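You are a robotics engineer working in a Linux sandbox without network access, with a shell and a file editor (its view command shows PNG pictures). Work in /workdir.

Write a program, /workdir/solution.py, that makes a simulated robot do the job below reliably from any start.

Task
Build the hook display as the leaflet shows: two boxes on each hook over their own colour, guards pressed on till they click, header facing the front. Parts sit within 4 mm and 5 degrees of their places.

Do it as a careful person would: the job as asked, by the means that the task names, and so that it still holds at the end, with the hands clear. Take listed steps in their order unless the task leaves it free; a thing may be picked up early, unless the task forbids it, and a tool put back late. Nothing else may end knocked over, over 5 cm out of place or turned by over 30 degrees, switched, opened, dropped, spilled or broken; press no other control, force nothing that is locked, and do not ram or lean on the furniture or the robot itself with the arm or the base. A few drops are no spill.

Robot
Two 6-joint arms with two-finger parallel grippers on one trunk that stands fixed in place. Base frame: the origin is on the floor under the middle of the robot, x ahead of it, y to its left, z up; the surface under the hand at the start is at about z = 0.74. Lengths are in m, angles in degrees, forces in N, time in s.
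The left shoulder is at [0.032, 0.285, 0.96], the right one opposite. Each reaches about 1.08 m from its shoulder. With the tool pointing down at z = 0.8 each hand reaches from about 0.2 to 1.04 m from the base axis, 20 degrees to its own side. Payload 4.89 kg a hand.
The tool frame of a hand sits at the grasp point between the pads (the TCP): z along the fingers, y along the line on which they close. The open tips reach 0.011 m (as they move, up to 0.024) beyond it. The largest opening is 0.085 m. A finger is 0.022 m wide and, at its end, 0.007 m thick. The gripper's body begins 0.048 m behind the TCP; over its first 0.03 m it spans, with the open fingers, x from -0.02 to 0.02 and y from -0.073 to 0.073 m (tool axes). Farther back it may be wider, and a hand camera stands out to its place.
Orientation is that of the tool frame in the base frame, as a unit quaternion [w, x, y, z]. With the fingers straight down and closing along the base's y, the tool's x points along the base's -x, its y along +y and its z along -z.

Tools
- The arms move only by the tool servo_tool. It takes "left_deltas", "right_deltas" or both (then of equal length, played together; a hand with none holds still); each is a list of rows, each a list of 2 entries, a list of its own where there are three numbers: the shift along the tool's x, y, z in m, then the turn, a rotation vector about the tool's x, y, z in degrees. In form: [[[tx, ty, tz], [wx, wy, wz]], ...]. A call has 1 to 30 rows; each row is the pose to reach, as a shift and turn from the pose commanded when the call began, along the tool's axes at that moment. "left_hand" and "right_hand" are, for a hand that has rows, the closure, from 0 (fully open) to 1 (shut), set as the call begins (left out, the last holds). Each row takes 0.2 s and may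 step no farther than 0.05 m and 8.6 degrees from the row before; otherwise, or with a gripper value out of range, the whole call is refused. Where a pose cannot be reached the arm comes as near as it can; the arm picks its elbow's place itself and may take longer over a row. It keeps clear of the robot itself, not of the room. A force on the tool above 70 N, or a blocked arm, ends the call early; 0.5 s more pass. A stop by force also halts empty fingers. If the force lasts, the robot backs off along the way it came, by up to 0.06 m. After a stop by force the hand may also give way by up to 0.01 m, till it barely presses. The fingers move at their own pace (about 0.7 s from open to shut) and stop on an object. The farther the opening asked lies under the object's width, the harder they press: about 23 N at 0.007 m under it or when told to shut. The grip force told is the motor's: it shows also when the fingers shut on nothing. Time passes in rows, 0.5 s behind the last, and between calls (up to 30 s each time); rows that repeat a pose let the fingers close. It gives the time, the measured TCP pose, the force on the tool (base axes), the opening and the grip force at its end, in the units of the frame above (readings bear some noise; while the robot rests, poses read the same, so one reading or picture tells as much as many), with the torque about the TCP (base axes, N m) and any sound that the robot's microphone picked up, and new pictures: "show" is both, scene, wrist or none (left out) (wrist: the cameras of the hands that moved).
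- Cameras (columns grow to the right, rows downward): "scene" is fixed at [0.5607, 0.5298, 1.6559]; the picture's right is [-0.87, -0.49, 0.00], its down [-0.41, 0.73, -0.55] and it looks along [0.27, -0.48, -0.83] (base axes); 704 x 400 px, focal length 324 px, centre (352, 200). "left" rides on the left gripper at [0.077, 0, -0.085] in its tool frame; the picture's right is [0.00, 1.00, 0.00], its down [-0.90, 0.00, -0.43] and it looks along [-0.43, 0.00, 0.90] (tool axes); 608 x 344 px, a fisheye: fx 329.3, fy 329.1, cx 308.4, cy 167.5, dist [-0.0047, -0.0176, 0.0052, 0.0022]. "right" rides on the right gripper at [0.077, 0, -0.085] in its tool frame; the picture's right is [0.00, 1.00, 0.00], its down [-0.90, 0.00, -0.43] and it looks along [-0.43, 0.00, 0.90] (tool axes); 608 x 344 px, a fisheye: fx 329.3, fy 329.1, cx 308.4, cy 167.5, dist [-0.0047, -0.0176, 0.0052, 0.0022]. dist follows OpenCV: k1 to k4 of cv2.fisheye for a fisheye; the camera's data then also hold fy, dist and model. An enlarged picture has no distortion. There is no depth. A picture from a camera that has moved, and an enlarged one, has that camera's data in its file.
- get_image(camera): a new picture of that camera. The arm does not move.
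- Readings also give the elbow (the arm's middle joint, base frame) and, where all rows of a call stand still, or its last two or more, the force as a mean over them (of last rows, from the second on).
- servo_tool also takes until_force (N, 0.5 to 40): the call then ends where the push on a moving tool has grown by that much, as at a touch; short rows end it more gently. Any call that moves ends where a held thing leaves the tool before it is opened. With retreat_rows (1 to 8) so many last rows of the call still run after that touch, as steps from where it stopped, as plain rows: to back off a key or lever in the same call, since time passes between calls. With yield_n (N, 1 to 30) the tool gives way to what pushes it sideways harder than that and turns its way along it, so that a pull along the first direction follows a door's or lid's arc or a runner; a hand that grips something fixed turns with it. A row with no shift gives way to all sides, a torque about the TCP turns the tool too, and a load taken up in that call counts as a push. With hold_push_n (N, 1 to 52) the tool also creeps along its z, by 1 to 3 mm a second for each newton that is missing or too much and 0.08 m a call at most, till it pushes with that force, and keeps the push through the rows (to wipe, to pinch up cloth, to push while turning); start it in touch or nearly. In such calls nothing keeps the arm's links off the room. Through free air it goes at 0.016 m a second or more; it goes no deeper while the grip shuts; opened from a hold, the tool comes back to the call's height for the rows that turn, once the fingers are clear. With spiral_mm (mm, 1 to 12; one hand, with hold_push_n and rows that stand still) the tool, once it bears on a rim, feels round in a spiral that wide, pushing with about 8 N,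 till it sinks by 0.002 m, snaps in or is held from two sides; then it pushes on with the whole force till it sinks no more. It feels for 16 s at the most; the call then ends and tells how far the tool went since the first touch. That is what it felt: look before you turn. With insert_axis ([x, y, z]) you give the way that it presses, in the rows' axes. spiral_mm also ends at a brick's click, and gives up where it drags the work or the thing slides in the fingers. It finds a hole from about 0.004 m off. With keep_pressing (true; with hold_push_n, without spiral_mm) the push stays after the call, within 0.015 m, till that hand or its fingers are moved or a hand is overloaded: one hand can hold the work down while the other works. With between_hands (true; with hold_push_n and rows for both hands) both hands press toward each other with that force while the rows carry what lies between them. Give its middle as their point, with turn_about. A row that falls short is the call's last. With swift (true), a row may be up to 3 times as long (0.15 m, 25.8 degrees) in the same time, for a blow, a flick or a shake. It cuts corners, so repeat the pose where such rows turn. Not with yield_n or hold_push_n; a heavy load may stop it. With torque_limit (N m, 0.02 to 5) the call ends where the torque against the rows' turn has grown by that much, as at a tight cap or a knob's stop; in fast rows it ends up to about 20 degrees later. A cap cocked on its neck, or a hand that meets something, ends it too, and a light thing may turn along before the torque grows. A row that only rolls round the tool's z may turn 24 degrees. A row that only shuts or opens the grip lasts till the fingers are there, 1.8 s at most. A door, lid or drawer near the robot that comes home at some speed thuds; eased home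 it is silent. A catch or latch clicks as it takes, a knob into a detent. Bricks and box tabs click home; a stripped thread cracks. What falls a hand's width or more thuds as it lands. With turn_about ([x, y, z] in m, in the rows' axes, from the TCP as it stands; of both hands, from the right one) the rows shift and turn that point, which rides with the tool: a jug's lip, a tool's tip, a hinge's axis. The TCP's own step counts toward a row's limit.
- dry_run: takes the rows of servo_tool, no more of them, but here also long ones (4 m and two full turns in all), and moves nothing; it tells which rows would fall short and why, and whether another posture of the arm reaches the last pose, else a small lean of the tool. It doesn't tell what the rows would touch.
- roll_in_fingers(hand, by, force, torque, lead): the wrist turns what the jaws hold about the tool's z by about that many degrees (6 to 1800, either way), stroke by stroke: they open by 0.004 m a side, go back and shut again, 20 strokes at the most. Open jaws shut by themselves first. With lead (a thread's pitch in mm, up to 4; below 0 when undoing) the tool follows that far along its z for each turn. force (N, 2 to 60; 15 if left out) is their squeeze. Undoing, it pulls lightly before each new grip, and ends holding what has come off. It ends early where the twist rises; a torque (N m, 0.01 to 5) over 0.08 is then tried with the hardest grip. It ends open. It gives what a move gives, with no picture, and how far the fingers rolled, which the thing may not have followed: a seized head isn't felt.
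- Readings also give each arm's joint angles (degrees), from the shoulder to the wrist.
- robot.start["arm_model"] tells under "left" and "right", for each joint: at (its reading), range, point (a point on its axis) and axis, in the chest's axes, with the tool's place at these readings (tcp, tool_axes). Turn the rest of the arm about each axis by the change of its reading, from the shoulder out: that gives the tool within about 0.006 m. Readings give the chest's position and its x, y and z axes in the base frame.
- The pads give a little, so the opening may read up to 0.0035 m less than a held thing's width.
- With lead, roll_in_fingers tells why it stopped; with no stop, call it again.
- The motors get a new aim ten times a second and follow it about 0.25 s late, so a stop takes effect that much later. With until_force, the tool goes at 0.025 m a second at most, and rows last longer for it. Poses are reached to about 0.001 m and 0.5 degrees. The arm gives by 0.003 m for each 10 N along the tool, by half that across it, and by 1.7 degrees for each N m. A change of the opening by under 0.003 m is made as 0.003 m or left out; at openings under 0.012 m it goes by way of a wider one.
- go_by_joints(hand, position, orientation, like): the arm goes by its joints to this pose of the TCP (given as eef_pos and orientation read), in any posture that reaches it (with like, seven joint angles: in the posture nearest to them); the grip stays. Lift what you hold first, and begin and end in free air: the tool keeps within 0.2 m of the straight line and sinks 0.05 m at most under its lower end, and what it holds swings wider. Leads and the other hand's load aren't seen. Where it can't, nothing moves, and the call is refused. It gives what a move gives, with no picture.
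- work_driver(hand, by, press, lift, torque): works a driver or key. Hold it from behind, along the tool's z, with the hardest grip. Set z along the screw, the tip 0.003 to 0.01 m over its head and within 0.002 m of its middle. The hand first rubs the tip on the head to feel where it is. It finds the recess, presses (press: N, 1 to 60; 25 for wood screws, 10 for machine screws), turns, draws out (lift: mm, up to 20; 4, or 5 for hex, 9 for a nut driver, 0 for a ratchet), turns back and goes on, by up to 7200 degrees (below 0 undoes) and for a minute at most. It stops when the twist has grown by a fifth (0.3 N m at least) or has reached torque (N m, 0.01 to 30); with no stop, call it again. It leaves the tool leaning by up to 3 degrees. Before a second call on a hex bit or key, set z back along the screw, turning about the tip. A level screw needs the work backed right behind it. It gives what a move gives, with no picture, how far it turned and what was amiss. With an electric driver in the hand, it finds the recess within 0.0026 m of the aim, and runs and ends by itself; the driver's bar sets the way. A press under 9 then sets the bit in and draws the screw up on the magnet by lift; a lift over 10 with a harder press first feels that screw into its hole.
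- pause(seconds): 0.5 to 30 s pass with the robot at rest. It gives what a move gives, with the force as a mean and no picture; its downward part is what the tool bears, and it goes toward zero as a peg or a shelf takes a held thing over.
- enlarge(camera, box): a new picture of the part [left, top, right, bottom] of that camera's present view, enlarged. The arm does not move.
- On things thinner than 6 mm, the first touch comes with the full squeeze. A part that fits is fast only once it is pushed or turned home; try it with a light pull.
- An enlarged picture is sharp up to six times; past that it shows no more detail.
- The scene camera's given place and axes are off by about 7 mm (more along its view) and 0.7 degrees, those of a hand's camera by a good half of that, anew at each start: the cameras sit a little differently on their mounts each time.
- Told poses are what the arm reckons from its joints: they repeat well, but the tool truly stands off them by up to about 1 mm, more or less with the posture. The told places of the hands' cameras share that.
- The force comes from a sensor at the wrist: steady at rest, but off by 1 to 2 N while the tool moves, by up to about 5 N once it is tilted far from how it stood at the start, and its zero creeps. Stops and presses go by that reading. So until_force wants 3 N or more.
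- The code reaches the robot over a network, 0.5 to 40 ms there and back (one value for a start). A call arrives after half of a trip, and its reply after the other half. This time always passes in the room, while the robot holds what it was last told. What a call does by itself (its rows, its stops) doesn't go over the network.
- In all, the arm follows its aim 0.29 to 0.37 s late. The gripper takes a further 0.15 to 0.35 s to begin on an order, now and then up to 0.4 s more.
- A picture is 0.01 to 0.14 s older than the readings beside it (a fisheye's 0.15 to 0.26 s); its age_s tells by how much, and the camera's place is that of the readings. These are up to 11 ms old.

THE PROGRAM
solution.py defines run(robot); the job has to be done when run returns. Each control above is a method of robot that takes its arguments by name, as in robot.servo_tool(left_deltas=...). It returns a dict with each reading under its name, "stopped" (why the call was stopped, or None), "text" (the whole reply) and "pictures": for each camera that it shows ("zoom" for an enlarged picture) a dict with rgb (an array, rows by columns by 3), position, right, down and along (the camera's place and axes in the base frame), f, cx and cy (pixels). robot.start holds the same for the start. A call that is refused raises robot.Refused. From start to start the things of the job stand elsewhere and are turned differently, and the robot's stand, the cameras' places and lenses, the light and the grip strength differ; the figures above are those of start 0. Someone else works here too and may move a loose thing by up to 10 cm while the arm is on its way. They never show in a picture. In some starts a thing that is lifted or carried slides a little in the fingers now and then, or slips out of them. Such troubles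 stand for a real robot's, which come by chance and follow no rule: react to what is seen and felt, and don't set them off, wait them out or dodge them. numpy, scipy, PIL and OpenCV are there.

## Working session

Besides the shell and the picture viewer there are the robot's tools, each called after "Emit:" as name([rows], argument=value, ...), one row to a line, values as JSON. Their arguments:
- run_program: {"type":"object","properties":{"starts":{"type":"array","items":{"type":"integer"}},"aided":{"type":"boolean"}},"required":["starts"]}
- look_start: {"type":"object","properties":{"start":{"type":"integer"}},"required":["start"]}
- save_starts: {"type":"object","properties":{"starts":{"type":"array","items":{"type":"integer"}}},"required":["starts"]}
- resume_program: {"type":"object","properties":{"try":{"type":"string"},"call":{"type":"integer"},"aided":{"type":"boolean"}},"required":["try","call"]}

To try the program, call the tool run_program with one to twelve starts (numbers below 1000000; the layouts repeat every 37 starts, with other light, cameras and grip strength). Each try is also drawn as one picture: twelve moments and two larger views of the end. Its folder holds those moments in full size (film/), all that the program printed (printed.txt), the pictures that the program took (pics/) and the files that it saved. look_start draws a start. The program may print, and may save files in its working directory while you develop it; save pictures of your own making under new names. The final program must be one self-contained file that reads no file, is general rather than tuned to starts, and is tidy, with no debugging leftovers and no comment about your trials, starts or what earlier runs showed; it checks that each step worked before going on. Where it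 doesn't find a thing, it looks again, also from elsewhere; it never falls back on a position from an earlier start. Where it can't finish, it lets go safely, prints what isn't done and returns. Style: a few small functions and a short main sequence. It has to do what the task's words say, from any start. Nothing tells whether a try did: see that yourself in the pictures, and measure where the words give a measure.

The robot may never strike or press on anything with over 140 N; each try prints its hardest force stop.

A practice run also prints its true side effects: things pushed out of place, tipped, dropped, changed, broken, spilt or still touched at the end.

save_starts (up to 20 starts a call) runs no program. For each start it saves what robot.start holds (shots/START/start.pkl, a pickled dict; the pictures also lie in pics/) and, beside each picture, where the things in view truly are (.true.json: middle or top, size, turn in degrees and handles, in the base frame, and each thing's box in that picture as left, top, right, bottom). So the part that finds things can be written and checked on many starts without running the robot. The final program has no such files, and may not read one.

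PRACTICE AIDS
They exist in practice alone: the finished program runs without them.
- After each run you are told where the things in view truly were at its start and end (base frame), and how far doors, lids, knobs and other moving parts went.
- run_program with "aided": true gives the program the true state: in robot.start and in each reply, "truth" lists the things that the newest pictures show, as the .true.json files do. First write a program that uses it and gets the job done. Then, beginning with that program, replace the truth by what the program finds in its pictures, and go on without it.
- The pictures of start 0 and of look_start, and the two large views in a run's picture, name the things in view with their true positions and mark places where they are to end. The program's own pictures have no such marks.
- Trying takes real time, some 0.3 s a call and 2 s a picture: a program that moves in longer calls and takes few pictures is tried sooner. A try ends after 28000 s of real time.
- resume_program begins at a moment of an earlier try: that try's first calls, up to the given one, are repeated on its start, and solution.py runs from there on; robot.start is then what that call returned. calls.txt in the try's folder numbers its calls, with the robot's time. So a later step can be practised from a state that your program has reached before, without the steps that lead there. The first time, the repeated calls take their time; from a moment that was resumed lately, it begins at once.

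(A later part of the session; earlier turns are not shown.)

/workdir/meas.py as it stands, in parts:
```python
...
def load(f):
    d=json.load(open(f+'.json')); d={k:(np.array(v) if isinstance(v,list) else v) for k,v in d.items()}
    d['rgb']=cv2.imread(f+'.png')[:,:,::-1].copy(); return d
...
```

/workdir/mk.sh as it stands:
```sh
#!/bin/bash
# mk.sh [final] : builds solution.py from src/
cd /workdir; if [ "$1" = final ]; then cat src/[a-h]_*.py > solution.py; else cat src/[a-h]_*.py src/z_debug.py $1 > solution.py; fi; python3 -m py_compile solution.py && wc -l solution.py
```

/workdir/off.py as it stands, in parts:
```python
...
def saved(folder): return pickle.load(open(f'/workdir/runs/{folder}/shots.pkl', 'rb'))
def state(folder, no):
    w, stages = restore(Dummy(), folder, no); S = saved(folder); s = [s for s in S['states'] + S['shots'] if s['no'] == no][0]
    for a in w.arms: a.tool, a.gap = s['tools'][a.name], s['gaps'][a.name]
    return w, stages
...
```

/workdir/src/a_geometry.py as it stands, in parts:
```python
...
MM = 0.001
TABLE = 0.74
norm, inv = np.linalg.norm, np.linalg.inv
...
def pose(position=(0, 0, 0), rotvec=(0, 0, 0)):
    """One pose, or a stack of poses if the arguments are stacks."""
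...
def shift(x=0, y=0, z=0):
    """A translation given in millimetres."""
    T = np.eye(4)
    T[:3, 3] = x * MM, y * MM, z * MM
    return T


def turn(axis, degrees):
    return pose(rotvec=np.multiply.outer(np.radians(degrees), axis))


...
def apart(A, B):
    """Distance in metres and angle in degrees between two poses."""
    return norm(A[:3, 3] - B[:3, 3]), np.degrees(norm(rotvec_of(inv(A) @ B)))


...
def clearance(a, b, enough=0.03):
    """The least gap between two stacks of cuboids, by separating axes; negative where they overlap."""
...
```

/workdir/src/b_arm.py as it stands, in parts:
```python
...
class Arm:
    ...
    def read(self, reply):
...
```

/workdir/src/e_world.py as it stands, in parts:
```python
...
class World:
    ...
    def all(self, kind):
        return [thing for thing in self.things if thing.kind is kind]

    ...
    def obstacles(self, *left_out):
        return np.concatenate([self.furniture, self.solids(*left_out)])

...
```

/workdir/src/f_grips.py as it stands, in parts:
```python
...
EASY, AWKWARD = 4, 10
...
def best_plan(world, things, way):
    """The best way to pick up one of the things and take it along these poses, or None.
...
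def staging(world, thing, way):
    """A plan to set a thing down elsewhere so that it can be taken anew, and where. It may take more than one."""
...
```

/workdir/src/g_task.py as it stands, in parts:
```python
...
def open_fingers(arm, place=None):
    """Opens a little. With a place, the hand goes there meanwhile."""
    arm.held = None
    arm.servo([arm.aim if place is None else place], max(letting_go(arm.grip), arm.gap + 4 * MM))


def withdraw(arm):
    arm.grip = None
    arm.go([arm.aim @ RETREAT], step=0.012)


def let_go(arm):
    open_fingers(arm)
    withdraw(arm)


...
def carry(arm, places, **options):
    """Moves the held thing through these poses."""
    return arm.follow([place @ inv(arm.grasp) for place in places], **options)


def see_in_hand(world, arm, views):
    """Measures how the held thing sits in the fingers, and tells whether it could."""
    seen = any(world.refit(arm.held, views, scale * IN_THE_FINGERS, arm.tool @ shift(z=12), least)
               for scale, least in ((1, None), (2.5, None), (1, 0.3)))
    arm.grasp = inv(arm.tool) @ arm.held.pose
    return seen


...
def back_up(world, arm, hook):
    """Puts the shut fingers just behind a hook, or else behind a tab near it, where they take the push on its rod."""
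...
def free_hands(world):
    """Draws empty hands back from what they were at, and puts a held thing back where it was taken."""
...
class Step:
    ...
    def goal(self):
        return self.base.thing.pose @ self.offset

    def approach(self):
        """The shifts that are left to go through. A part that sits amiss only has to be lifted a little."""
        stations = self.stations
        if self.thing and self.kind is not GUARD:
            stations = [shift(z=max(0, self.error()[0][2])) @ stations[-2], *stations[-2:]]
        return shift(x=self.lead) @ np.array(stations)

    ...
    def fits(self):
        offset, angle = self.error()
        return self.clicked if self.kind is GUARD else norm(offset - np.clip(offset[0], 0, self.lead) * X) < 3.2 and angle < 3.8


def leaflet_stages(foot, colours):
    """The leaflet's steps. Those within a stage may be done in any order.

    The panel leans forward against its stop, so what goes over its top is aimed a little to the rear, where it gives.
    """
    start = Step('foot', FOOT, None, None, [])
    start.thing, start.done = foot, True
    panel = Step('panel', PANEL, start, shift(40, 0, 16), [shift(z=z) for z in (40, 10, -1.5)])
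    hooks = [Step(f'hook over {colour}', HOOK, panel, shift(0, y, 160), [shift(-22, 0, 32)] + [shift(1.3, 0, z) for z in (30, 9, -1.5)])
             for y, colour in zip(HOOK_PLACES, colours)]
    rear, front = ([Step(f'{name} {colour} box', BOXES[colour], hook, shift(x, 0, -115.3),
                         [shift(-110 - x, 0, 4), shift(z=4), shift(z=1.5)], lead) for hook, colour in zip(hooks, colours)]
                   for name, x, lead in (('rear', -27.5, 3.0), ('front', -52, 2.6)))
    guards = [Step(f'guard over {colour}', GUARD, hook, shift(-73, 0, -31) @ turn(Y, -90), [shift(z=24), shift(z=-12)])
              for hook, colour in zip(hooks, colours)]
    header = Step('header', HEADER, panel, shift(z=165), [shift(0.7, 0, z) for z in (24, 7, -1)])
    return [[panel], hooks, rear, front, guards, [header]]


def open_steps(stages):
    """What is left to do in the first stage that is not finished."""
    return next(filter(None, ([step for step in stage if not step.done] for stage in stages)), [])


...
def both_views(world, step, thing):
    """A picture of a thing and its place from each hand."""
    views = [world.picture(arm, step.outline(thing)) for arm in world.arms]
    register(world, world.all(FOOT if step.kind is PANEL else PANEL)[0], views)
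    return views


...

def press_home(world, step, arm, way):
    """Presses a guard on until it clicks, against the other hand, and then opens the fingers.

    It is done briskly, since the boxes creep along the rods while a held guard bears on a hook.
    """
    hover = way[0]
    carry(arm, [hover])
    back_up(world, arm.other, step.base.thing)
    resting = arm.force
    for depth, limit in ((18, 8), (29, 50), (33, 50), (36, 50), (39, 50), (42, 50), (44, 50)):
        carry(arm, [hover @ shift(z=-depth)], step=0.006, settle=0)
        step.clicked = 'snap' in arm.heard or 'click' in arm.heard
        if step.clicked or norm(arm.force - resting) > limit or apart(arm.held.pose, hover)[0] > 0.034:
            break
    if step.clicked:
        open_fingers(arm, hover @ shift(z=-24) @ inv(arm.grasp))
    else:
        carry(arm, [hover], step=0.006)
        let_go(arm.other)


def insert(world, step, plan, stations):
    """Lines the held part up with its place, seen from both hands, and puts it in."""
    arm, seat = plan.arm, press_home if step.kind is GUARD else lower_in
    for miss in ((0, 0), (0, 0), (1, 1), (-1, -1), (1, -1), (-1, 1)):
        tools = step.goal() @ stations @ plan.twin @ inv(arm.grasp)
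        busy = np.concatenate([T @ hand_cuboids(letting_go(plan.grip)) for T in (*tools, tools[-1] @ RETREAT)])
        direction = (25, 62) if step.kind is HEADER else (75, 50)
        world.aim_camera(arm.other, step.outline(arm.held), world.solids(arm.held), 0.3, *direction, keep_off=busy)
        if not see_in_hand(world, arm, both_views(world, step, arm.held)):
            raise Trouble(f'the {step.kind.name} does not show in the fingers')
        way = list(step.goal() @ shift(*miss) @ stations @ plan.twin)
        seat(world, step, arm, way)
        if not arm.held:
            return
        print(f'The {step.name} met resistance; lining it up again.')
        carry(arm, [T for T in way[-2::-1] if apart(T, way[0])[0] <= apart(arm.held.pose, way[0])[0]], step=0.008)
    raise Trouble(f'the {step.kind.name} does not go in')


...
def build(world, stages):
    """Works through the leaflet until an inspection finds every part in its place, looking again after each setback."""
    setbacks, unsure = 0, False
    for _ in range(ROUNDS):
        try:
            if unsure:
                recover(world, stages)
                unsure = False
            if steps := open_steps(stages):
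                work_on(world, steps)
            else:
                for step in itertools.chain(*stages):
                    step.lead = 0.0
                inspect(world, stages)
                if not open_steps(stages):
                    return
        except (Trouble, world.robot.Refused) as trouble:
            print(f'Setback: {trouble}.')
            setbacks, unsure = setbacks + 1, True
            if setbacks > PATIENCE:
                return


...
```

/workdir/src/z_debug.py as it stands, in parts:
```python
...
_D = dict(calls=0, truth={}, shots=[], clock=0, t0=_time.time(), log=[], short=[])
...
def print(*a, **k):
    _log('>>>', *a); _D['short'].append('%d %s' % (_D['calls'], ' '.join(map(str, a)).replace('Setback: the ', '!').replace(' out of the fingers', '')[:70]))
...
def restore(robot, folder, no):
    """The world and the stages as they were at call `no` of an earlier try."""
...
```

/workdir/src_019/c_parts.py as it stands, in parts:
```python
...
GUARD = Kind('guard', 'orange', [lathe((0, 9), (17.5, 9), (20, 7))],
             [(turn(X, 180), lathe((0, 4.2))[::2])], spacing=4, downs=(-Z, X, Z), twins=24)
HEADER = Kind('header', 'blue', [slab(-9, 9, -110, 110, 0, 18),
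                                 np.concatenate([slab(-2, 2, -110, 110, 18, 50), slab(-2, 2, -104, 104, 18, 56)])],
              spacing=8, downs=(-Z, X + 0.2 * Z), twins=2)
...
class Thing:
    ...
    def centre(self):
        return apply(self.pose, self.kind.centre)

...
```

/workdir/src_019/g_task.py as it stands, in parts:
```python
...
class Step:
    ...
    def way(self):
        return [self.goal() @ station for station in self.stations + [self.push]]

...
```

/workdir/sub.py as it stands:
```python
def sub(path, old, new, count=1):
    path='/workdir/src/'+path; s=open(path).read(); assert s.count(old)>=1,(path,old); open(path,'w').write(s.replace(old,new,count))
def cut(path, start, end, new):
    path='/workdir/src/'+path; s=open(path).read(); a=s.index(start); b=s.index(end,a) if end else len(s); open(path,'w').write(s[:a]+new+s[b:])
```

```bash
cd /workdir && awk '$1>=230 && $1<=335' runs/022_start45/log.txt | cut -c1-170 | grep -v refit; awk '$1>=345 && $1<=420' runs/022_start45/log.txt | cut -c1-170 | grep -v "refit panel" | grep -v "\[3[34][0-9], .*, .*, " | head -50
```

```text
230 537s CHECK front yellow box [ 2.8  0.  -0.1] 0.3 deg done
230 537s PICK guard right grip 0 cost 1.5 [ 654.  -365.6  750. ]
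239 561s    gap 17.7 force [-2.2  1.5 -0.3]
246 581s      at [-0.   0.4 -0.4] [ 0.2 -1.8 -2.6] [737.5 -72.1 882.4]
250 592s    backstop left 0 [0.6 0.  0.6]
251 593s      at [-0.4  0.1  0. ] [ 0.2 -1.  -3. ] [755.1 -72.4 883.2]
252 595s      at [-3.3  0.3  0.7] [-8.8 -1.5 -1.3] [763.2 -72.3 884.2]
253 596s    heard:  snap
253 596s      at [-5.5  0.1  1. ] [-16.5  -2.5  -2. ] [765.  -72.5 884.6]
253 596s    open right [765.  -72.5 884.6] [-16.5  -2.5  -2. ]
255 600s    open left None [0.7 0.3 0.6]
259 604s CHECK guard over teal [ 0.4  0.3 -0.1] 0.9 deg done
259 604s PICK guard right grip 0 cost 1.4 [ 718.5 -394.2  750. ]
268 627s    gap 17.1 force [-2.1  2.1  0.1]
274 640s      at [-0.3  0.1 -0.8] [-2.1 -0.1 -1.7] [ 737.2 -149.5  881.8]
278 651s    backstop left 20 [ 0.4 -0.7  0.5]
279 653s      at [-0.5  0.2 -0.1] [-4.1  0.7  0.3] [ 755.  -149.4  882.9]
280 654s    heard:  snap
280 654s      at [-2.7  0.2  0.7] [-9.9 -0.8  2. ] [ 763.8 -149.4  884. ]
280 654s    open right [ 763.8 -149.4  884. ] [-9.9 -0.8  2. ]
282 658s    open left None [ 0.2 -0.4  0.8]
286 662s CHECK guard over yellow [0.6 0.2 0.5] 0.3 deg done
286 662s PICK guard right grip 0 cost 1.6 [ 682.5 -513.   750. ]
295 685s    gap 17.7 force [-2.7  1.5  0.5]
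301 699s      at [ 0.4 -0.4  0.3] [ 0.3 -0.9 -3.1] [ 737.3 -225.1  883. ]
305 709s    backstop left 92 [ 0.5 -0.6  0. ]
306 710s      at [ 0.3 -0.2 -0.1] [ 0.1 -0.6 -2.8] [ 755.2 -224.9  883. ]
307 712s      at [-3.7 -0.2  0.7] [-12.2  -1.1  -2.6] [ 762.2 -224.9  884.1]
308 713s    heard:  snap
308 713s      at [-5.6  0.5  1. ] [-18.7  -1.7  -0.5] [ 764.3 -224.2  884.5]
308 713s    open right [ 764.3 -224.2  884.5] [-18.7  -1.7  -0.5]
310 717s    open left None [ 1.  -0.7  0. ]
314 721s CHECK guard over red [0.4 0.3 0.2] 0.5 deg done
314 721s PICK header left grip 56 cost 1.6 [874.4 254.6 768. ]
323 742s    gap 3.9 force [ 1.3 -1.2 -1.2]
330 757s    open left [ 833.2 -149.7  921.5] [ 1.5 -1.8  2.4]
334 761s print evidence 0.086
334 761s CHECK header [ 1.6 -0.2 -0.4] 0.3 deg done
334 761s INSPECT
345 793s print evidence 0.179
345 793s CHECK header [ 0.2 -0.1 -0.2] 0.3 deg done
345 793s CHECK guard over red [0.1 0.2 0.1] 0.4 deg done
345 793s CHECK guard over yellow [0.4 0.4 0.2] 0.5 deg done
345 793s CHECK guard over teal [ 0.4  0.4 -0. ] 0.4 deg done
345 793s CHECK front red box [-2.6  0.1  0.4] 0.2 deg done
345 793s CHECK front yellow box [-1.9  0.4  0.5] 0.3 deg done
345 793s CHECK front teal box [-3.8  0.2  0.5] 0.2 deg NOT DONE
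345 793s >>> amiss front teal box [-3.8  0.2  0.5] 0.2
345 793s CHECK rear red box [-4.  -0.   0.5] 0.5 deg NOT DONE
345 793s >>> amiss rear red box [-4.  -0.   0.5] 0.5
345 793s CHECK rear yellow box [-4.8  0.2  0.6] 0.8 deg NOT DONE
345 793s >>> amiss rear yellow box [-4.8  0.2  0.6] 0.8
345 793s CHECK rear teal box [-6.6  0.2  0.6] 0.3 deg NOT DONE
345 793s >>> amiss rear teal box [-6.6  0.2  0.6] 0.3
345 793s PICK yellow box right grip 30 cost 4.0 [ 803.3 -149.4  847.4]
355 821s    gap 43.5 force [ 0.9  0.3 -1.7]
358 826s    refit yellow box [357, 358] q 0.76 ok [-2.2  0.4  0.1] [0.1 2.8 0.2] E [-2.7  1.1  0.3] tilt 2
360 831s    open right [ 809.  -149.7  801.7] [ 0.1 -0.2 -1.8]
364 835s    refit yellow box [363, 364] q 0.72 ok [-0.9  0.2 -1.1] [-0.3  1.  -0.5] E [-0.2  0.5  0.6] tilt 2
364 835s CHECK rear yellow box [-1.2  0.   0.6] 1.2 deg done
364 835s PICK red box right grip 30 cost 3.6 [ 803.6 -225.1  847.5]
373 852s    gap 43.5 force [ 0.6 -0.7 -1.9]
376 854s    refit red box [375, 376] q 0.66 ok [ 0.  -0.1 -0.5] [-0.2  0.1  0.2] E [-0.1  0.2  0.5] tilt 2
378 858s    open right [ 808.5 -225.3  801.6] [ 0.3 -0.5 -1. ]
382 862s    refit red box [381, 382] q 0.73 ok [-1.3 -0.1 -1. ] [-0.3  0.9 -0.3] E [-1.1 -0.4  0.6] tilt 2
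382 862s CHECK rear red box [-1.6 -0.3  0.6] 1.1 deg done
382 862s PICK teal box right grip 30 cost 4.1 [800.8 -72.5 847.4]
392 885s    gap 43.5 force [ 0.1  0.7 -1.8]
395 890s    refit teal box [394, 395] q 0.63 ok [0.2 0.4 0. ] [ 0.3 -0.3 -0.1] E [ 0.6 -0.5  0.6] tilt 2
397 895s    open right [809.9 -72.9 801.7] [ 0.8 -0.5 -1.4]
401 899s    refit teal box [400, 401] q 0.72 ok [-0.7  0.4 -0.6] [-0.3  0.1 -0.3] E [-0.2  0.4  1. ] tilt 2
401 899s CHECK rear teal box [-0.4  0.3  0.9] 0.2 deg done
401 899s PICK teal box right grip 30 cost 3.5 [779.9 -72.7 846.9]
410 915s    gap 43.5 force [ 0.9  0.2 -2.1]
413 917s    refit teal box [412, 413] q 0.69 ok [-3.6 -0.1 -0.1] [-1.  -0.1 -0.3] E [ 0.2  0.2 -0.2] tilt 2
415 922s    open right [784.7 -72.3 801.1] [ 0.1  0.3 -1.3]
419 925s    refit teal box [418, 419] q 0.84 ok [-0.5 -0.4 -1.2] [-0.4 -0.4  1. ] E [ 0.3  0.2 -0.2] tilt 2
419 925s CHECK front teal box [-0.6  0.1  0.3] 0.9 deg done
419 925s INSPECT
```

```bash
cd /workdir && cat exp.py | head -60; python3 - <<'E'
import pickle
S=pickle.load(open('/workdir/runs/022_start45/shots.pkl','rb'))
s=[s for s in S['shots'] if s['no']>250][0]
for t in s['truth'][:12]: print({k:v for k,v in t.items() if k!='box'})
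E
```

```text
def _run(robot):
    w, stages = restore(robot, '019_start38', 107)
    arm = w.arms[1]; step = stages[1][2]; out = []
    for dx, dy in ((0, 0), (1, 0), (2, 0), (0, 0), (-1, 0), (1, 1), (1, -1), (1, 2), (1, -2)):
        see_in_hand(w, arm, both_views(w, step, arm.held))
        G = shift(dx, dy) @ step.goal(); hover = step.way()[0]
        carry(arm, [G @ shift(z=30), G @ shift(z=22)], step=0.008, settle=2); f0 = arm.force; line = []
        for z in (17, 13, 10, 7, 4, 1):
            carry(arm, [G @ shift(z=z)], step=0.004)
            e = (inv(step.goal()) @ arm.held.pose)[:3, 3] * 1e3
            line.append('%s%s' % (e, np.round(arm.force - f0).astype(int)))
            if norm(arm.force - f0) > 6: break
        carry(arm, [G @ shift(z=30), hover], step=0.008)
        _log('TRIAL', dx, dy, ' '.join(line))
{'name': 'peg panel', 'centre': [0.834, -0.15, 0.845], 'size': [0.228, 0.006, 0.179], 'yaw': -90.0, 'tilt': 1, 'foot_top_z': [0.756, 0.935]}
{'name': 'header sign', 'centre': [0.874, 0.255, 0.768], 'size': [0.22, 0.018, 0.056], 'yaw': -85.0, 'tilt': 0, 'foot_top_z': [0.74, 0.796]}
{'name': 'display hook', 'centre': [0.795, -0.073, 0.895], 'size': [0.02, 0.039, 0.091], 'yaw': -90.0, 'tilt': 92, 'foot_top_z': [0.875, 0.916]}
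{'name': 'lens wipes box', 'centre': [0.807, -0.073, 0.847], 'size': [0.05, 0.022, 0.094], 'yaw': -90.0, 'tilt': 2, 'foot_top_z': [0.8, 0.895]}
{'name': 'lens wipes box', 'centre': [0.784, -0.073, 0.847], 'size': [0.05, 0.022, 0.094], 'yaw': -90.0, 'tilt': 2, 'foot_top_z': [0.799, 0.894]}
{'name': 'display hook', 'centre': [0.795, -0.149, 0.895], 'size': [0.02, 0.039, 0.091], 'yaw': -90.0, 'tilt': 92, 'foot_top_z': [0.875, 0.916]}
{'name': 'shoe wipes box', 'centre': [0.81, -0.149, 0.847], 'size': [0.05, 0.022, 0.094], 'yaw': -90.0, 'tilt': 2, 'foot_top_z': [0.8, 0.895]}
{'name': 'shoe wipes box', 'centre': [0.786, -0.149, 0.847], 'size': [0.05, 0.022, 0.094], 'yaw': 90.0, 'tilt': 2, 'foot_top_z': [0.799, 0.894]}
{'name': 'display hook', 'centre': [0.795, -0.225, 0.895], 'size': [0.02, 0.039, 0.091], 'yaw': -90.0, 'tilt': 92, 'foot_top_z': [0.875, 0.916]}
{'name': 'stain wipes box', 'centre': [0.809, -0.225, 0.847], 'size': [0.05, 0.022, 0.094], 'yaw': -90.0, 'tilt': 2, 'foot_top_z': [0.8, 0.895]}
{'name': 'stain wipes box', 'centre': [0.784, -0.225, 0.847], 'size': [0.05, 0.022, 0.094], 'yaw': 90.0, 'tilt': 2, 'foot_top_z': [0.799, 0.894]}
{'name': 'tip guard', 'centre': [0.751, -0.073, 0.883], 'size': [0.018, 0.018, 0.02], 'yaw': -90.0, 'tilt': 92, 'foot_top_z': [0.872, 0.893]}
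```

```bash
cd /workdir && python3 - <<'E'
import pickle
S=pickle.load(open('/workdir/runs/022_start45/shots.pkl','rb'))
s=[s for s in S['shots'] if s['no']>250][0]
print(s['no'], s['arm']); 
for t in s['truth'][3:5]: print(t)
E
sed -n '244,258p' runs/022_start45/calls.txt | cut -c1-220; cat exp2.py | head -40; free -g; nproc
```

```text
258 left
{'name': 'lens wipes box', 'centre': [0.807, -0.073, 0.847], 'size': [0.05, 0.022, 0.094], 'yaw': -90.0, 'tilt': 2, 'foot_top_z': [0.8, 0.895]}
{'name': 'lens wipes box', 'centre': [0.784, -0.073, 0.847], 'size': [0.05, 0.022, 0.094], 'yaw': -90.0, 'tilt': 2, 'foot_top_z': [0.799, 0.894]}
244 578.3 s enlarge
245 578.8 s enlarge
246 581.0 s servo_tool
247 585.7 s servo_tool
248 587.2 s servo_tool
249 590.2 s servo_tool
250 591.5 s servo_tool
251 593.3 s servo_tool
252 594.7 s servo_tool
253 595.8 s servo_tool
254 597.6 s servo_tool
255 600.0 s servo_tool
256 601.5 s servo_tool
257 603.9 s servo_tool
258 604.2 s enlarge

def _run(robot):
    w = World(robot); a = w.arms[1]; out = []
    def err(T): return '%s%s' % ((a.tool[:3, 3] - T[:3, 3]) * 1e3, np.degrees(rotvec_of(a.tool @ inv(T))))
    start = a.tool.copy(); cmd = start.copy()
    def servo(poses):
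        nonlocal cmd
        steps = inv(cmd) @ np.array(poses)
        r = robot.servo_tool(right_deltas=np.stack([steps[:, :3, 3], np.degrees(rotvec_of(steps))], 1).tolist()); a.read(r); cmd = poses[-1]; return r
    goals = [pose([0.70, -0.3, 1.0]) @ turn(Y, -40) @ POINT_DOWN, pose([0.68, -0.1, 1.05]) @ turn(Z, 20) @ turn(Y, -80) @ POINT_DOWN @ turn(Z, 70), pose([0.7, -0.25, 1.05]) @ POINT_DOWN, start]
    for G in goals:
        rows = a.swing(cmd, G, True); rows += [rows[-1]] * 2
        for i in range(0, len(rows), 30): r = servo(rows[i:i + 30])
        line = [err(G)]; t = r['clock']
        r = robot.enlarge(camera='right', box=[200, 100, 400, 200]); keys = list(r)
        if 'right_eef_pos' in r: a.read(r); line.append('pic %.1f ' % (r['clock'] - t) + err(G))
        for k in range(4):
            r = robot.pause(seconds=0.5); a.read(r); line.append('%.1f ' % (r['clock'] - t) + err(G))
        servo([G]); line.append('still ' + err(G))
        for k in range(3):
            H = G @ shift(z=20 * (1 - k % 2)); servo(list(between(cmd, H, np.linspace(0.2, 1, 5))) + [H]); line.append('step ' + err(H)); r = robot.pause(seconds=1); a.read(r); line.append(err(H))
        builtins.print(' | '.join(line))
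    builtins.print(keys, r['text'][:900])
               total        used        free      shared  buff/cache   available
Mem:               3           0           3           0           0           3
Swap:              0           0           0
2
```

```bash
cd /workdir && cat > exp3.py <<'E'

def _boxes(robot, tag, arms=()):
    T = {}
    for c in ('scene', 'right', 'left'):
        for t in robot.get_image(camera=c).get('truth') or []: T[t['name'], tuple(t['centre'])] = t
        B = sorted([t for t in T.values() if t['name'].endswith('box')], key=lambda t: (-round(t['centre'][1] / 0.076 + 0.3), -t['centre'][0]))
        if len(B) == 6: break
    P = [(round(t['centre'][0] * 1e3), t['tilt']) for t in T.values() if t['name'] in ('peg panel', 'display hook')]
    builtins.print('%3.0f %-14s' % (_D['clock'], tag), [round(t['centre'][0] * 1e3) % 100 for t in B], ''.join(str(t['tilt']) for t in B), 'sum', sum(round(t['centre'][0] * 1e3) for t in B) % 100, ' '.join('%d/%d' % (p[0] % 100, p[1]) for p in P), *[a.force for a in arms])
def _run(robot):
    w, stages = restore(robot, '022_start45', 245)
    arm = w.arms[1]; step = stages[4][0]
    see_in_hand(w, arm, both_views(w, step, arm.held))
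    twin = min(GUARD.twins, key=lambda t: apart(step.goal() @ t, arm.held.pose)[1])
    hover = step.goal() @ step.stations[0] @ twin
    def T(tag, wait=0):
        _boxes(robot, tag, w.arms)
        if wait:
            r = robot.pause(seconds=wait); [a.read(r) for a in w.arms]; _boxes(robot, '  waited', w.arms)
    carry(arm, [hover]); T('hover', 10)
    back_up(w, arm.other, step.base.thing); T('backstop', 10)
    carry(arm, [hover @ shift(z=-18)], step=0.006, settle=0); T('18', 10)
    carry(arm, [hover @ shift(z=-24)], step=0.006, settle=0); T('24' + arm.heard[:8], 8)
    carry(arm, [hover @ shift(z=-29)], step=0.006, settle=0); T('29' + arm.heard[:8], 8)
    carry(arm, [hover @ shift(z=-33)], step=0.006, settle=0); T('33' + arm.heard[:8], 8)
    open_fingers(arm, hover @ shift(z=-24) @ inv(arm.grasp)); T('open', 10)
    withdraw(arm); T('withdrawn', 10)
    free_hands(w); T('free', 10)
E
./mk.sh exp3.py
```

```text
1726 solution.py
```

Emit:
resume_program(try="022_start45", call=245, aided=true)

```text
start 45: the program ran to its end; ended at 691 s after 45 calls; force stops 0; side effects: none; picture: runs/023_start45/film.png
truly, at the start (base frame, m): peg panel middle [0.982, -0.465, 0.835], turned -77.0 degrees; header sign middle [0.874, 0.255, 0.768], turned -85.0 degrees; display hook middle [0.82, -0.339, 0.779], turned -101.0 degrees; lens wipes box middle [0.643, 0.059, 0.787], turned -65.0 degrees; lens wipes box middle [0.819, 0.213, 0.787], turned -113.0 degrees; display hook middle [0.811, -0.388, 0.779], turned -101.0 degrees; shoe wipes box middle [0.73, 0.254, 0.787], turned -101.0 degrees; shoe wipes box middle [0.874, 0.077, 0.787], turned 38.0 degrees; display hook middle [0.802, -0.437, 0.779], turned -101.0 degrees;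 stain wipes box middle [0.71, 0.037, 0.787], turned -117.0 degrees; stain wipes box middle [0.808, 0.092, 0.787], turned 71.0 degrees; tip guard middle [0.654, -0.366, 0.75], turned -105.0 degrees; tip guard middle [0.719, -0.395, 0.75], turned -101.0 degrees; tip guard middle [0.683, -0.514, 0.75], turned -125.0 degrees; hook rest middle [0.839, -0.393, 0.768], turned -101.0 degrees; display foot middle [0.795, -0.15, 0.763], turned -90.0 degrees
truly, at the end (base frame, m): peg panel middle [0.834, -0.15, 0.845], turned -90.0 degrees; header sign middle [0.874, 0.255, 0.768], turned -85.0 degrees; display hook middle [0.795, -0.073, 0.895], turned -90.0 degrees; lens wipes box middle [0.787, -0.073, 0.847], turned -90.0 degrees; lens wipes box middle [0.764, -0.073, 0.846], turned -90.0 degrees; display hook middle [0.795, -0.149, 0.895], turned -90.0 degrees; shoe wipes box middle [0.808, -0.149, 0.847], turned -90.0 degrees; shoe wipes box middle [0.786, -0.149, 0.847], turned 90.0 degrees; display hook middle [0.795, -0.225, 0.895], turned -90.0 degrees; stain wipes box middle [0.809, -0.225, 0.847], turned -90.0 degrees; stain wipes box middle [0.785, -0.225, 0.847], turned 90.0 degrees; tip guard middle [0.751, -0.073, 0.882], turned -90.0 degrees; tip guard middle [0.719, -0.395, 0.75], turned -101.0 degrees; tip guard middle [0.683, -0.514, 0.75], turned -125.0 degrees; display foot middle [0.795, -0.15, 0.763], turned -90.0 degrees; hook display leaflet middle [1.147, 0.022, 0.873], turned -82.0 degrees
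581 hover          [10, 85, 11, 86, 10, 85] 212122 sum 87 34/1 95/92 95/92 95/92 [ 0.9 -0.6  0.5] [ 0.  -1.9 -2.4]
592   waited       [10, 85, 11, 86, 10, 85] 212122 sum 87 34/1 95/92 95/92 95/92 [ 0.8 -0.8  0.7] [ 0.5 -1.9 -2.3]
601 backstop       [10, 85, 11, 86, 10, 85] 212122 sum 87 34/1 95/92 95/92 95/92 [ 0.3 -0.1  0.5] [ 0.2 -1.6 -2.5]
612   waited       [10, 85, 11, 86, 10, 85] 212122 sum 87 34/1 95/92 95/92 95/92 [ 0.3 -0.3  0.4] [ 0.1 -1.2 -2.6]
613 18             [9, 85, 11, 86, 10, 85] 212122 sum 86 34/1 95/92 95/92 95/92 [ 0.1 -0.2  0.6] [ 0.5 -1.9 -2.5]
624   waited       [3, 80, 8, 86, 10, 85] 221122 sum 72 34/1 95/92 95/92 95/92 [ 0.3 -0.2  0.5] [ 0.5 -1.8 -2.4]
625 24             [2, 80, 9, 87, 10, 86] 111111 sum 74 35/0 96/91 96/91 96/91 [ 0.4 -0.3  0.3] [-0.3 -1.2 -2.6]
633   waited       [97, 74, 9, 87, 11, 86] 111111 sum 64 35/0 96/91 96/91 96/91 [0.3 0.  0.6] [-0.1 -1.4 -2.8]
634 29             [98, 75, 10, 88, 11, 87] 110011 sum 69 36/1 97/91 97/91 97/91 [ 3.5 -0.9  0.5] [-8.8 -1.1 -0.4]
643   waited       [93, 70, 10, 88, 12, 87] 110000 sum 60 36/1 98/91 97/90 97/90 [3.1 0.5 0.6] [-8.7 -1.  -0.3]
644 33 snap        [92, 70, 10, 88, 12, 87] 110000 sum 59 36/1 98/91 98/90 98/90 [ 5.9 -1.   0.5] [-14.5  -2.2   0.2]
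652   waited       [89, 67, 10, 88, 12, 87] 110000 sum 53 36/1 98/91 98/90 98/90 [ 5.7 -1.1  0.2] [-14.6  -2.1  -0.1]
654 open           [87, 64, 8, 86, 9, 85] 201122 sum 39 34/1 95/92 95/92 95/92 [0.5 0.  0.3] [ 1.4 -1.1 -3. ]
664   waited       [87, 64, 8, 86, 9, 85] 201122 sum 39 34/1 95/92 95/92 95/92 [0.6 0.2 0.3] [ 1.2 -1.3 -3. ]
667 withdrawn      [87, 64, 8, 86, 9, 85] 201122 sum 39 34/1 95/92 95/92 95/92 [0.6 0.1 0.5] [-0.1 -1.2 -2.5]
677   waited       [87, 64, 8, 86, 9, 85] 201122 sum 39 34/1 95/92 95/92 95/92 [0.3 0.  0.3] [ 0.  -1.  -2.6]
681 free           [87, 64, 8, 86, 9, 85] 201122 sum 39 34/1 95/92 95/92 95/92 [ 0.5 -0.4 -0.5] [ 0.  -1.2 -2.9]
691   waited       [87, 64, 8, 86, 9, 85] 201122 sum 39 34/1 95/92 95/92 95/92 [ 0.4 -0.1 -0.4] [-0.2 -1.1 -2.7]
TRUE panel 1.1; hook 2.1; box -21 1 2 4 3 2 20.5; guard 153.0; header 445.3
 ...  | real 952 s
```

```bash
cd /workdir && grep -h -B4 "slipped" runs/0{17,19,22}_start*/log.txt | grep -v refit | cut -c1-150; grep -h -A3 "PICK panel" runs/022_start4[4-8]/log.txt | grep gap;  grep -h "find " runs/022_start10/log.txt | tail -5 | cut -c1-200
```

```text
 35 100s SURVEY ('teal', 'yellow', 'red') ['foo', 'pan', 'hoo', 'pan', 'hea', 'tea', 'tea', 'yel', 'yel', 'red', 'red', 'gua', 'gua', 'gua', 'hoo', 'h
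 35 100s PICK panel right grip 0 cost 0.5 [1011.2 -428.2  836.1]
 44 119s    stopped: stopped in row 5 (right hand): the held thing left the tool; the commanded pose is now the measured one
 44 119s >>> Setback: the panel slipped out of the fingers.
--
118 246s >>> Setback: the panel is not where it was.
118 246s RECOVER
118 246s >>> set down hook
119 249s >>> Setback: the hook slipped out of the fingers.
--
 35 100s SURVEY ('teal', 'yellow', 'red') ['foo', 'pan', 'hoo', 'pan', 'hea', 'tea', 'tea', 'yel', 'yel', 'red', 'red', 'gua', 'gua', 'gua', 'hoo', 'h
 35 100s PICK panel right grip 0 cost 0.9 [ 999.5 -242.9  836.9]
 44 120s    stopped: stopped in row 5 (right hand): the held thing left the tool; the commanded pose is now the measured one
 44 120s >>> Setback: the panel slipped out of the fingers.
--
139 311s    gap 49.2 force [0.3 0.1 1.3]
141 319s    stopped: row 15 (left hand): the held thing left the tool; the commanded pose is now the meas
141 319s    heard:  thud
141 319s >>> Setback: the yellow box slipped out of the fingers.
--
231 516s    gap 49.2 force [0.5 1.  2.1]
232 520s    stopped: row 16 (left hand): the held thing left the tool; the commanded pose is now the meas
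232 520s    heard:  thud
232 520s >>> Setback: the red box slipped out of the fingers.
--
435 995s    gap 3.9 force [ 1.2 -0.7  0.8]
435 995s >>> set down header
436 998s    stopped: row 8 (left hand): the held thing left the tool; the commanded pose is now the measu
436 998s >>> Setback: the header slipped out of the fingers.
 44 132s    gap 25.7 force [ 2.4 -2.  -2.4]
 44 135s    gap 25.5 force [ 0.4 -0.8 -2.9]
 44 131s    gap 25.7 force [ 3.1  2.7 -5.3]
 44 127s    gap 25.6 force [ 2.5  1.9 -0.5]
 44 127s    gap 25.7 force [ 0.9 -1.  -2.9]
 19  40s    find guard [([699, -244, 749], 'E [-1.  -0.3 -0. ] tilt 0'), ([747, -321, 749], 'E [-0.7 -0.7 -0. ] tilt 0'), ([756, -448, 750], 'E [-1.7 -2.4  0. ] tilt 0')]
169 390s    find yellow box [([714, 28, 765], 'E [-0.6 -0.8  0. ] tilt 90')]
259 591s    find red box [([677, -76, 787], 'E [-0.4 -0.   0. ] tilt 0')]
323 751s    find yellow box [([670, 168, 751], 'E [ 0.1 -0.4  0. ] tilt 90')]
464 1066s    find header [([1085, 17, 747], 'E [ 0.1 -1.1  0. ] tilt 100')]
```

View /workdir/runs/022_start10/film.png

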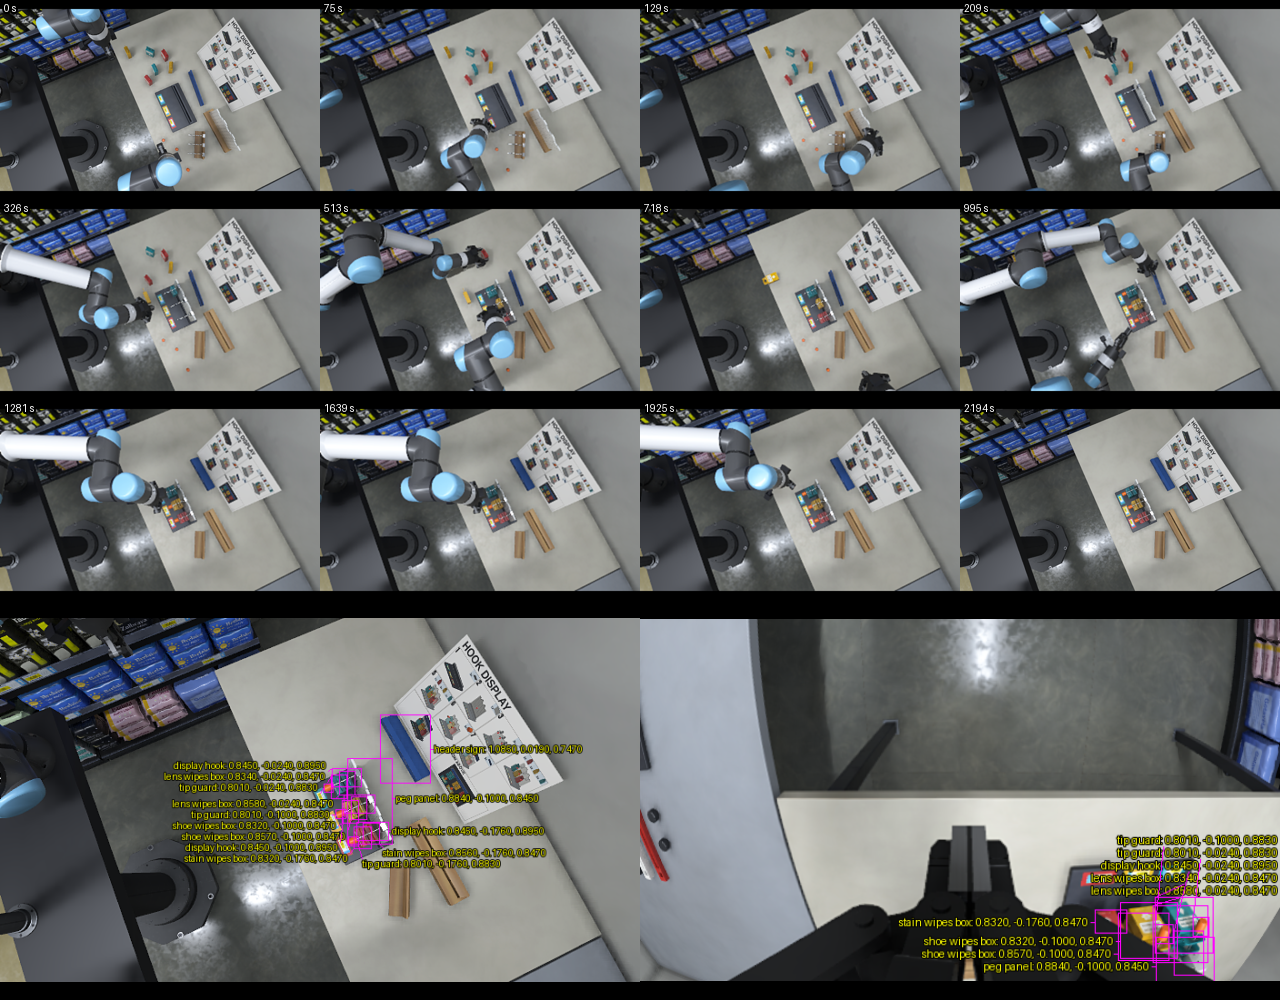

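```bash
cd /workdir && grep -H "Setback" runs/0{17,18,19,22}_start*/log.txt | grep -v "no grip on the header" | cut -c6-140 | awk -F'[:/]' '{k=$1; if(c[k]++<5) print}' ; grep -h "at \[" -A1 runs/022_start*/log.txt | grep -B1 -h "open right" | grep " at " | awk '{print}' | cut -c1-90 | head -30; grep -c . runs/022_start10/printed.txt
```

```text
017_start10/log.txt:343 657s >>> Setback: the panel is not where it was.
017_start10/log.txt:375 730s >>> Setback: there is no grip on the rear teal box.
017_start10/log.txt:399 790s >>> Setback: there is no grip on the rear teal box.
017_start10/log.txt:424 850s >>> Setback: there is no grip on the rear teal box.
017_start10/log.txt:448 908s >>> Setback: there is no grip on the rear teal box.
017_start2/log.txt:362 702s >>> Setback: there is no grip on the rear teal box.
017_start2/log.txt:388 765s >>> Setback: there is no grip on the rear teal box.
017_start2/log.txt:412 821s >>> Setback: there is no grip on the rear teal box.
017_start2/log.txt:438 885s >>> Setback: there is no grip on the rear yellow box.
017_start2/log.txt:462 941s >>> Setback: there is no grip on the rear yellow box.
017_start38/log.txt: 44 119s >>> Setback: the panel slipped out of the fingers.
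017_start38/log.txt: 80 206s >>> Setback: the fingers shut at 0.0 mm instead of 26 mm.
017_start38/log.txt:115 289s >>> Setback: the fingers shut at 0.0 mm instead of 26 mm.
017_start38/log.txt:151 374s >>> Setback: the fingers shut at 0.0 mm instead of 26 mm.
017_start38/log.txt:186 457s >>> Setback: the fingers shut at 0.0 mm instead of 26 mm.
017_start40/log.txt:366 704s >>> Setback: there is no grip on the rear teal box.
017_start40/log.txt:392 767s >>> Setback: there is no grip on the rear teal box.
017_start40/log.txt:416 824s >>> Setback: there is no grip on the rear teal box.
017_start40/log.txt:442 888s >>> Setback: there is no grip on the rear teal box.
017_start40/log.txt:466 945s >>> Setback: there is no grip on the rear teal box.
019_start10/log.txt:118 246s >>> Setback: the panel is not where it was.
019_start10/log.txt:119 249s >>> Setback: the hook slipped out of the fingers.
019_start10/log.txt:167 426s >>> Setback: the right arm was stopped: stopped in row 30 (right hand): the arm was blocked (forearm on so
019_start10/log.txt:227 626s >>> Setback: the fingers met something on their way.
019_start10/log.txt:262 715s >>> Setback: the fingers met something on their way.
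019_start41/log.txt:301 615s >>> Setback: the panel is not where it was.
019_start44/log.txt: 44 120s >>> Setback: the panel slipped out of the fingers.
019_start44/log.txt:320 642s >>> Setback: the right arm has no free way.
019_start44/log.txt:320 642s >>> Setback: the right arm has no free way back.
019_start44/log.txt:320 642s >>> Setback: the right arm has no free way back.
019_start44/log.txt:320 642s >>> Setback: the right arm has no free way back.
019_start45/log.txt:185 399s >>> Setback: the right arm was stopped: stopped in row 4 (right hand): the held thing left the tool; the c
019_start45/log.txt:282 597s >>> Setback: the fingers shut at 0.0 mm instead of 18 mm.
019_start45/log.txt:361 758s >>> Setback: the guard does not show in the fingers.
019_start45/log.txt:407 868s >>> Setback: the guard does not show in the fingers.
019_start45/log.txt:441 952s >>> Setback: a yellow box is not where it was.
022_start10/log.txt:141 319s >>> Setback: the yellow box slipped out of the fingers.
022_start10/log.txt:232 520s >>> Setback: the red box slipped out of the fingers.
022_start10/log.txt:296 679s >>> Setback: the yellow box is not where it was.
022_start10/log.txt:436 998s >>> Setback: the header slipped out of the fingers.
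022_start44/log.txt:284 636s >>> Setback: the guard is not where it was.
022_start47/log.txt:261 589s >>> Setback: the fingers shut at 0.0 mm instead of 18 mm.
364 854s      at [-2.5  0.2  0.7] [-7.5 -0.8  3. ] [813.7 -24.1 883.9]
392 911s      at [-5.6  0.2  0.6] [-16.1  -2.1   0.8] [ 814.7 -100.7  884.4]
420 966s      at [-5.8  0.1  1.2] [-18.7  -2.3   4. ] [ 814.3 -176.6  885. ]
247 547s      at [-5.8  0.2 -0.4] [-19.6  -0.7  -1.9] [814.  -23.9 883.1]
275 607s      at [-5.8  0.5  0.8] [-20.3   1.    0.8] [814.  -99.7 884.2]
303 662s      at [-5.8  0.   1.4] [-20.    1.1   3.6] [ 813.8 -175.6  884.7]
248 558s      at [-5.6  0.2  0.9] [-13.4  -2.5  -0.9] [765.4  26.9 884.4]
275 616s      at [-2.6  0.2  0.3] [-5.4 -3.8  0.5] [764.9 -50.2 883.3]
333 760s      at [-5.4  0.2  0.8] [-14.4  -2.7  -0.8] [ 765.9 -125.2  883.8]
253 596s      at [-5.5  0.1  1. ] [-16.5  -2.5  -2. ] [765.  -72.5 884.6]
280 654s      at [-2.7  0.2  0.7] [-9.9 -0.8  2. ] [ 763.8 -149.4  884. ]
308 713s      at [-5.6  0.5  1. ] [-18.7  -1.7  -0.5] [ 764.3 -224.2  884.5]
249 578s      at [-5.6  0.2  1. ] [-12.1  -0.4  -4.8] [814.9  26.4 884.3]
277 634s      at [-5.5  0.5  0.1] [-14.3  -0.3  -2.6] [814.8 -49.3 883.5]
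305 692s      at [-5.2  0.3  0.9] [-13.   -0.1  -4.9] [ 815.2 -125.7  884.5]
247 560s      at [-1.9  0.1  0.2] [-4.8 -0.8  0.4] [814.6 -23.  883.4]
310 713s      at [-2.5  0.3  1. ] [-7.4  1.4  4. ] [ 813.6 -100.3  883.6]
338 769s      at [-5.8 -0.6  0.3] [-16.3  -1.1   1. ] [ 814.6 -176.4  883.5]
262 575s      at [-5.4  0.5  0.5] [-13.7  -2.1   0.4] [765.6  77.2 884.2]
290 631s      at [-5.8  0.2  1. ] [-15.4  -2.5   0.6] [765.6   0.9 884.4]
317 686s      at [-2.5  0.4  0.7] [-7.2 -2.   2. ] [764.5 -74.6 883.8]
2
```

```bash
cd /workdir && python3 - <<'E'
import sys; sys.path.insert(0,'/workdir')
from sub import *
g='src/g_task.py'
cut(g,"def press_home","def insert",'''def press_home(world, step, arm, way):
    """Presses a guard on until it clicks, against the other hand, and then opens the fingers.

    It is done in one brisk stroke if possible, since the boxes creep along a rod while a held thing touches it.
    """
    hover = way[0]
    carry(arm, [hover])
    back_up(world, arm.other, step.base.thing)
    resting = arm.force
    for depth in (33, 36, 39, 42, 45):
        carry(arm, [hover @ shift(z=-depth)], step=0.007, settle=0)
        step.clicked = 'snap' in arm.heard or 'click' in arm.heard
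        on_the_rod = 24 * MM < apart(arm.held.pose, hover)[0] < 34 * MM
        if step.clicked or not on_the_rod or norm(arm.force - resting) > 48:
            break
    if step.clicked:
        open_fingers(arm, hover @ shift(z=-24) @ inv(arm.grasp))
    else:
        carry(arm, [hover], step=0.006)
        let_go(arm.other)


''')
sub(g,"return self.clicked if self.kind is GUARD else norm(offset - np.clip(offset[0], 0, self.lead) * X) < 3.2 and angle < 3.8","return self.clicked if self.kind is GUARD else norm(offset) < 3.4 and angle < 3.8",1)
sub(g,"(('rear', -27.5, 3.0), ('front', -52, 2.6))","(('rear', -28, 2.1), ('front', -52.3, 1.8))",1)
sub(g,"""                for step in itertools.chain(*stages):
                    step.lead = 0.0
""","",1)
E
cat sub.py; grep -n "def insert" -B3 src/g_task.py
cat > lying.py <<'E'
exec(open('/workdir/off.py').read())
rng = np.random.default_rng(int(sys.argv[3]) if len(sys.argv) > 3 else 0)
name = sys.argv[1]; N = int(sys.argv[2]); out = collections.Counter()
folders = ['022_start%d' % k for k in (38, 44, 45, 46, 47, 48)]
for n in range(N):
    F = folders[n % 6]; S = [s for s in saved(F)['states'] if s['tag'] == 'work']
    cands = []
    for s in S:
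        w, stages = state(F, s['no']); st = open_steps(stages)
        if st and st[0].kind.name.endswith(name) and not st[0].thing: cands.append(s['no'])
    w, stages = state(F, cands[rng.integers(len(cands))]); step = open_steps(stages)[0]; kind = step.kind
    thing = [t for t in w.all(kind) if not t.on_display][0]
    for _ in range(500):
        share = rng.uniform(0, 1); p = share * thing.centre() + (1 - share) * step.goal()[:3, 3] + rng.normal(0, 0.04, 3); p[2] = TABLE
        pi = rng.integers(len(kind.postures)) if kind is not HEADER else 1
        T = pose(p) @ turn(Z, rng.uniform(0, 360)) @ kind.postures[pi] @ kind.twins[rng.integers(len(kind.twins))]
        if clearance(T @ kind.cuboids, w.obstacles(thing)) > 0.002 and p[0] > w.table[0, 3] - 0.19: break
    else: continue
    thing.pose = T; way = [*(step.goal() @ step.approach()[:-1]), step.goal()]; t0 = time.time(); hist = []
    for k in range(4):
        plan = best_plan(w, [thing], way)
        if plan and plan.cost < 2 * AWKWARD: hist.append('direct %.0f' % plan.cost); break
        try: p2, place = staging(w, thing, way)
        except Trouble: hist.append('NONE' + (' (%.0f)' % plan.cost if plan else '')); break
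        hist.append('stage %.0f' % p2.cost); thing.pose = place
    else: hist.append('LOOP')
    out[pi, ' '.join(h.split()[0] for h in hist)] += 1
    if hist[-1][0] in 'NL' or len(sys.argv) > 4: print(F, 'posture', pi, 'at', (inv(w.table) @ pose(p))[:2, 3] * 1e3, 'yaw %.0f' % np.degrees(np.arctan2(T[1, 1], T[0, 1])), hist, '%.0f s' % (time.time() - t0), flush=True)
for k in sorted(out): print(k, out[k])
E
(timeout 550 python3 lying.py hook 40 > v/hook.txt 2>&1 & timeout 550 python3 lying.py guard 30 > v/guard.txt 2>&1; wait); cat v/hook.txt v/guard.txt
```

```text
def sub(path, old, new, count=1):
    path='/workdir/src/'+path; s=open(path).read(); assert s.count(old)>=1,(path,old); open(path,'w').write(s.replace(old,new,count))
def cut(path, start, end, new):
    path='/workdir/src/'+path; s=open(path).read(); a=s.index(start); b=s.index(end,a) if end else len(s); open(path,'w').write(s[:a]+new+s[b:])
283-        let_go(arm.other)
284-
285-
286:def insert(world, step, plan, stations):
022_start38 posture 0 at [  47.4 -186.6] yaw -29 ['NONE'] 84 s
022_start45 posture 1 at [108.4 -51.8] yaw 13 ['NONE'] 84 s
022_start46 posture 1 at [  41.  -224.7] yaw 135 ['stage 14', 'stage 4', 'stage 4', 'stage 4', 'LOOP'] 334 s
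022_start44 posture 2 at [ -98.1 -164.4] yaw 113 ['NONE'] 112 s
022_start45 posture 2 at [ -49.5 -394.7] yaw 124 ['NONE'] 83 s
022_start46 posture 2 at [ -77.8 -225.1] yaw 24 ['NONE'] 97 s
022_start48 posture 2 at [-119.6  -26. ] yaw 110 ['NONE'] 109 s
022_start38 posture 2 at [ -95.6 -216.6] yaw -85 ['NONE'] 86 sTraceback (most recent call last):
  File "<stdin>", line 4, in <module>
  File "/workdir/sub.py", line 4, in cut
    path='/workdir/src/'+path; s=open(path).read(); a=s.index(start); b=s.index(end,a) if end else len(s); open(path,'w').write(s[:a]+new+s[b:])
                                 ~~~~^^^^^^
FileNotFoundError: [Errno 2] No such file or directory: '/workdir/src/src/g_task.py'
```

```bash
cd /workdir && python3 - <<'E'
import sys; sys.path.insert(0,'/workdir')
from sub import *
g='g_task.py'
if 'on_the_rod' not in open('/workdir/src/g_task.py').read():
    cut(g,"def press_home","def insert",'''def press_home(world, step, arm, way):
    """Presses a guard on until it clicks, against the other hand, and then opens the fingers.

    It is done in one brisk stroke if possible, since the boxes creep along a rod while a held thing touches it.
    """
    hover = way[0]
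    carry(arm, [hover])
    back_up(world, arm.other, step.base.thing)
    resting = arm.force
    for depth in (33, 36, 39, 42, 45):
        carry(arm, [hover @ shift(z=-depth)], step=0.007, settle=0)
        step.clicked = 'snap' in arm.heard or 'click' in arm.heard
        on_the_rod = 24 * MM < apart(arm.held.pose, hover)[0] < 34 * MM
        if step.clicked or not on_the_rod or norm(arm.force - resting) > 48:
            break
    if step.clicked:
        open_fingers(arm, hover @ shift(z=-24) @ inv(arm.grasp))
    else:
        carry(arm, [hover], step=0.006)
        let_go(arm.other)


''')
    sub(g,"return self.clicked if self.kind is GUARD else norm(offset - np.clip(offset[0], 0, self.lead) * X) < 3.2 and angle < 3.8","return self.clicked if self.kind is GUARD else norm(offset) < 3.4 and angle < 3.8",1)
    sub(g,"(('rear', -27.5, 3.0), ('front', -52, 2.6))","(('rear', -28, 2.1), ('front', -52.3, 1.8))",1)
    sub(g,"""                for step in itertools.chain(*stages):
                    step.lead = 0.0
""","",1)
E
./mk.sh; echo ---; cat v/hook.txt; echo ---; cat v/guard.txt
```

```text
1697 solution.py
---
022_start38 posture 0 at [  47.4 -186.6] yaw -29 ['NONE'] 84 s
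022_start45 posture 1 at [108.4 -51.8] yaw 13 ['NONE'] 84 s
022_start46 posture 1 at [  41.  -224.7] yaw 135 ['stage 14', 'stage 4', 'stage 4', 'stage 4', 'LOOP'] 334 s
---
022_start44 posture 2 at [ -98.1 -164.4] yaw 113 ['NONE'] 112 s
022_start45 posture 2 at [ -49.5 -394.7] yaw 124 ['NONE'] 83 s
022_start46 posture 2 at [ -77.8 -225.1] yaw 24 ['NONE'] 97 s
022_start48 posture 2 at [-119.6  -26. ] yaw 110 ['NONE'] 109 s
022_start38 posture 2 at [ -95.6 -216.6] yaw -85 ['NONE'] 86 s
```

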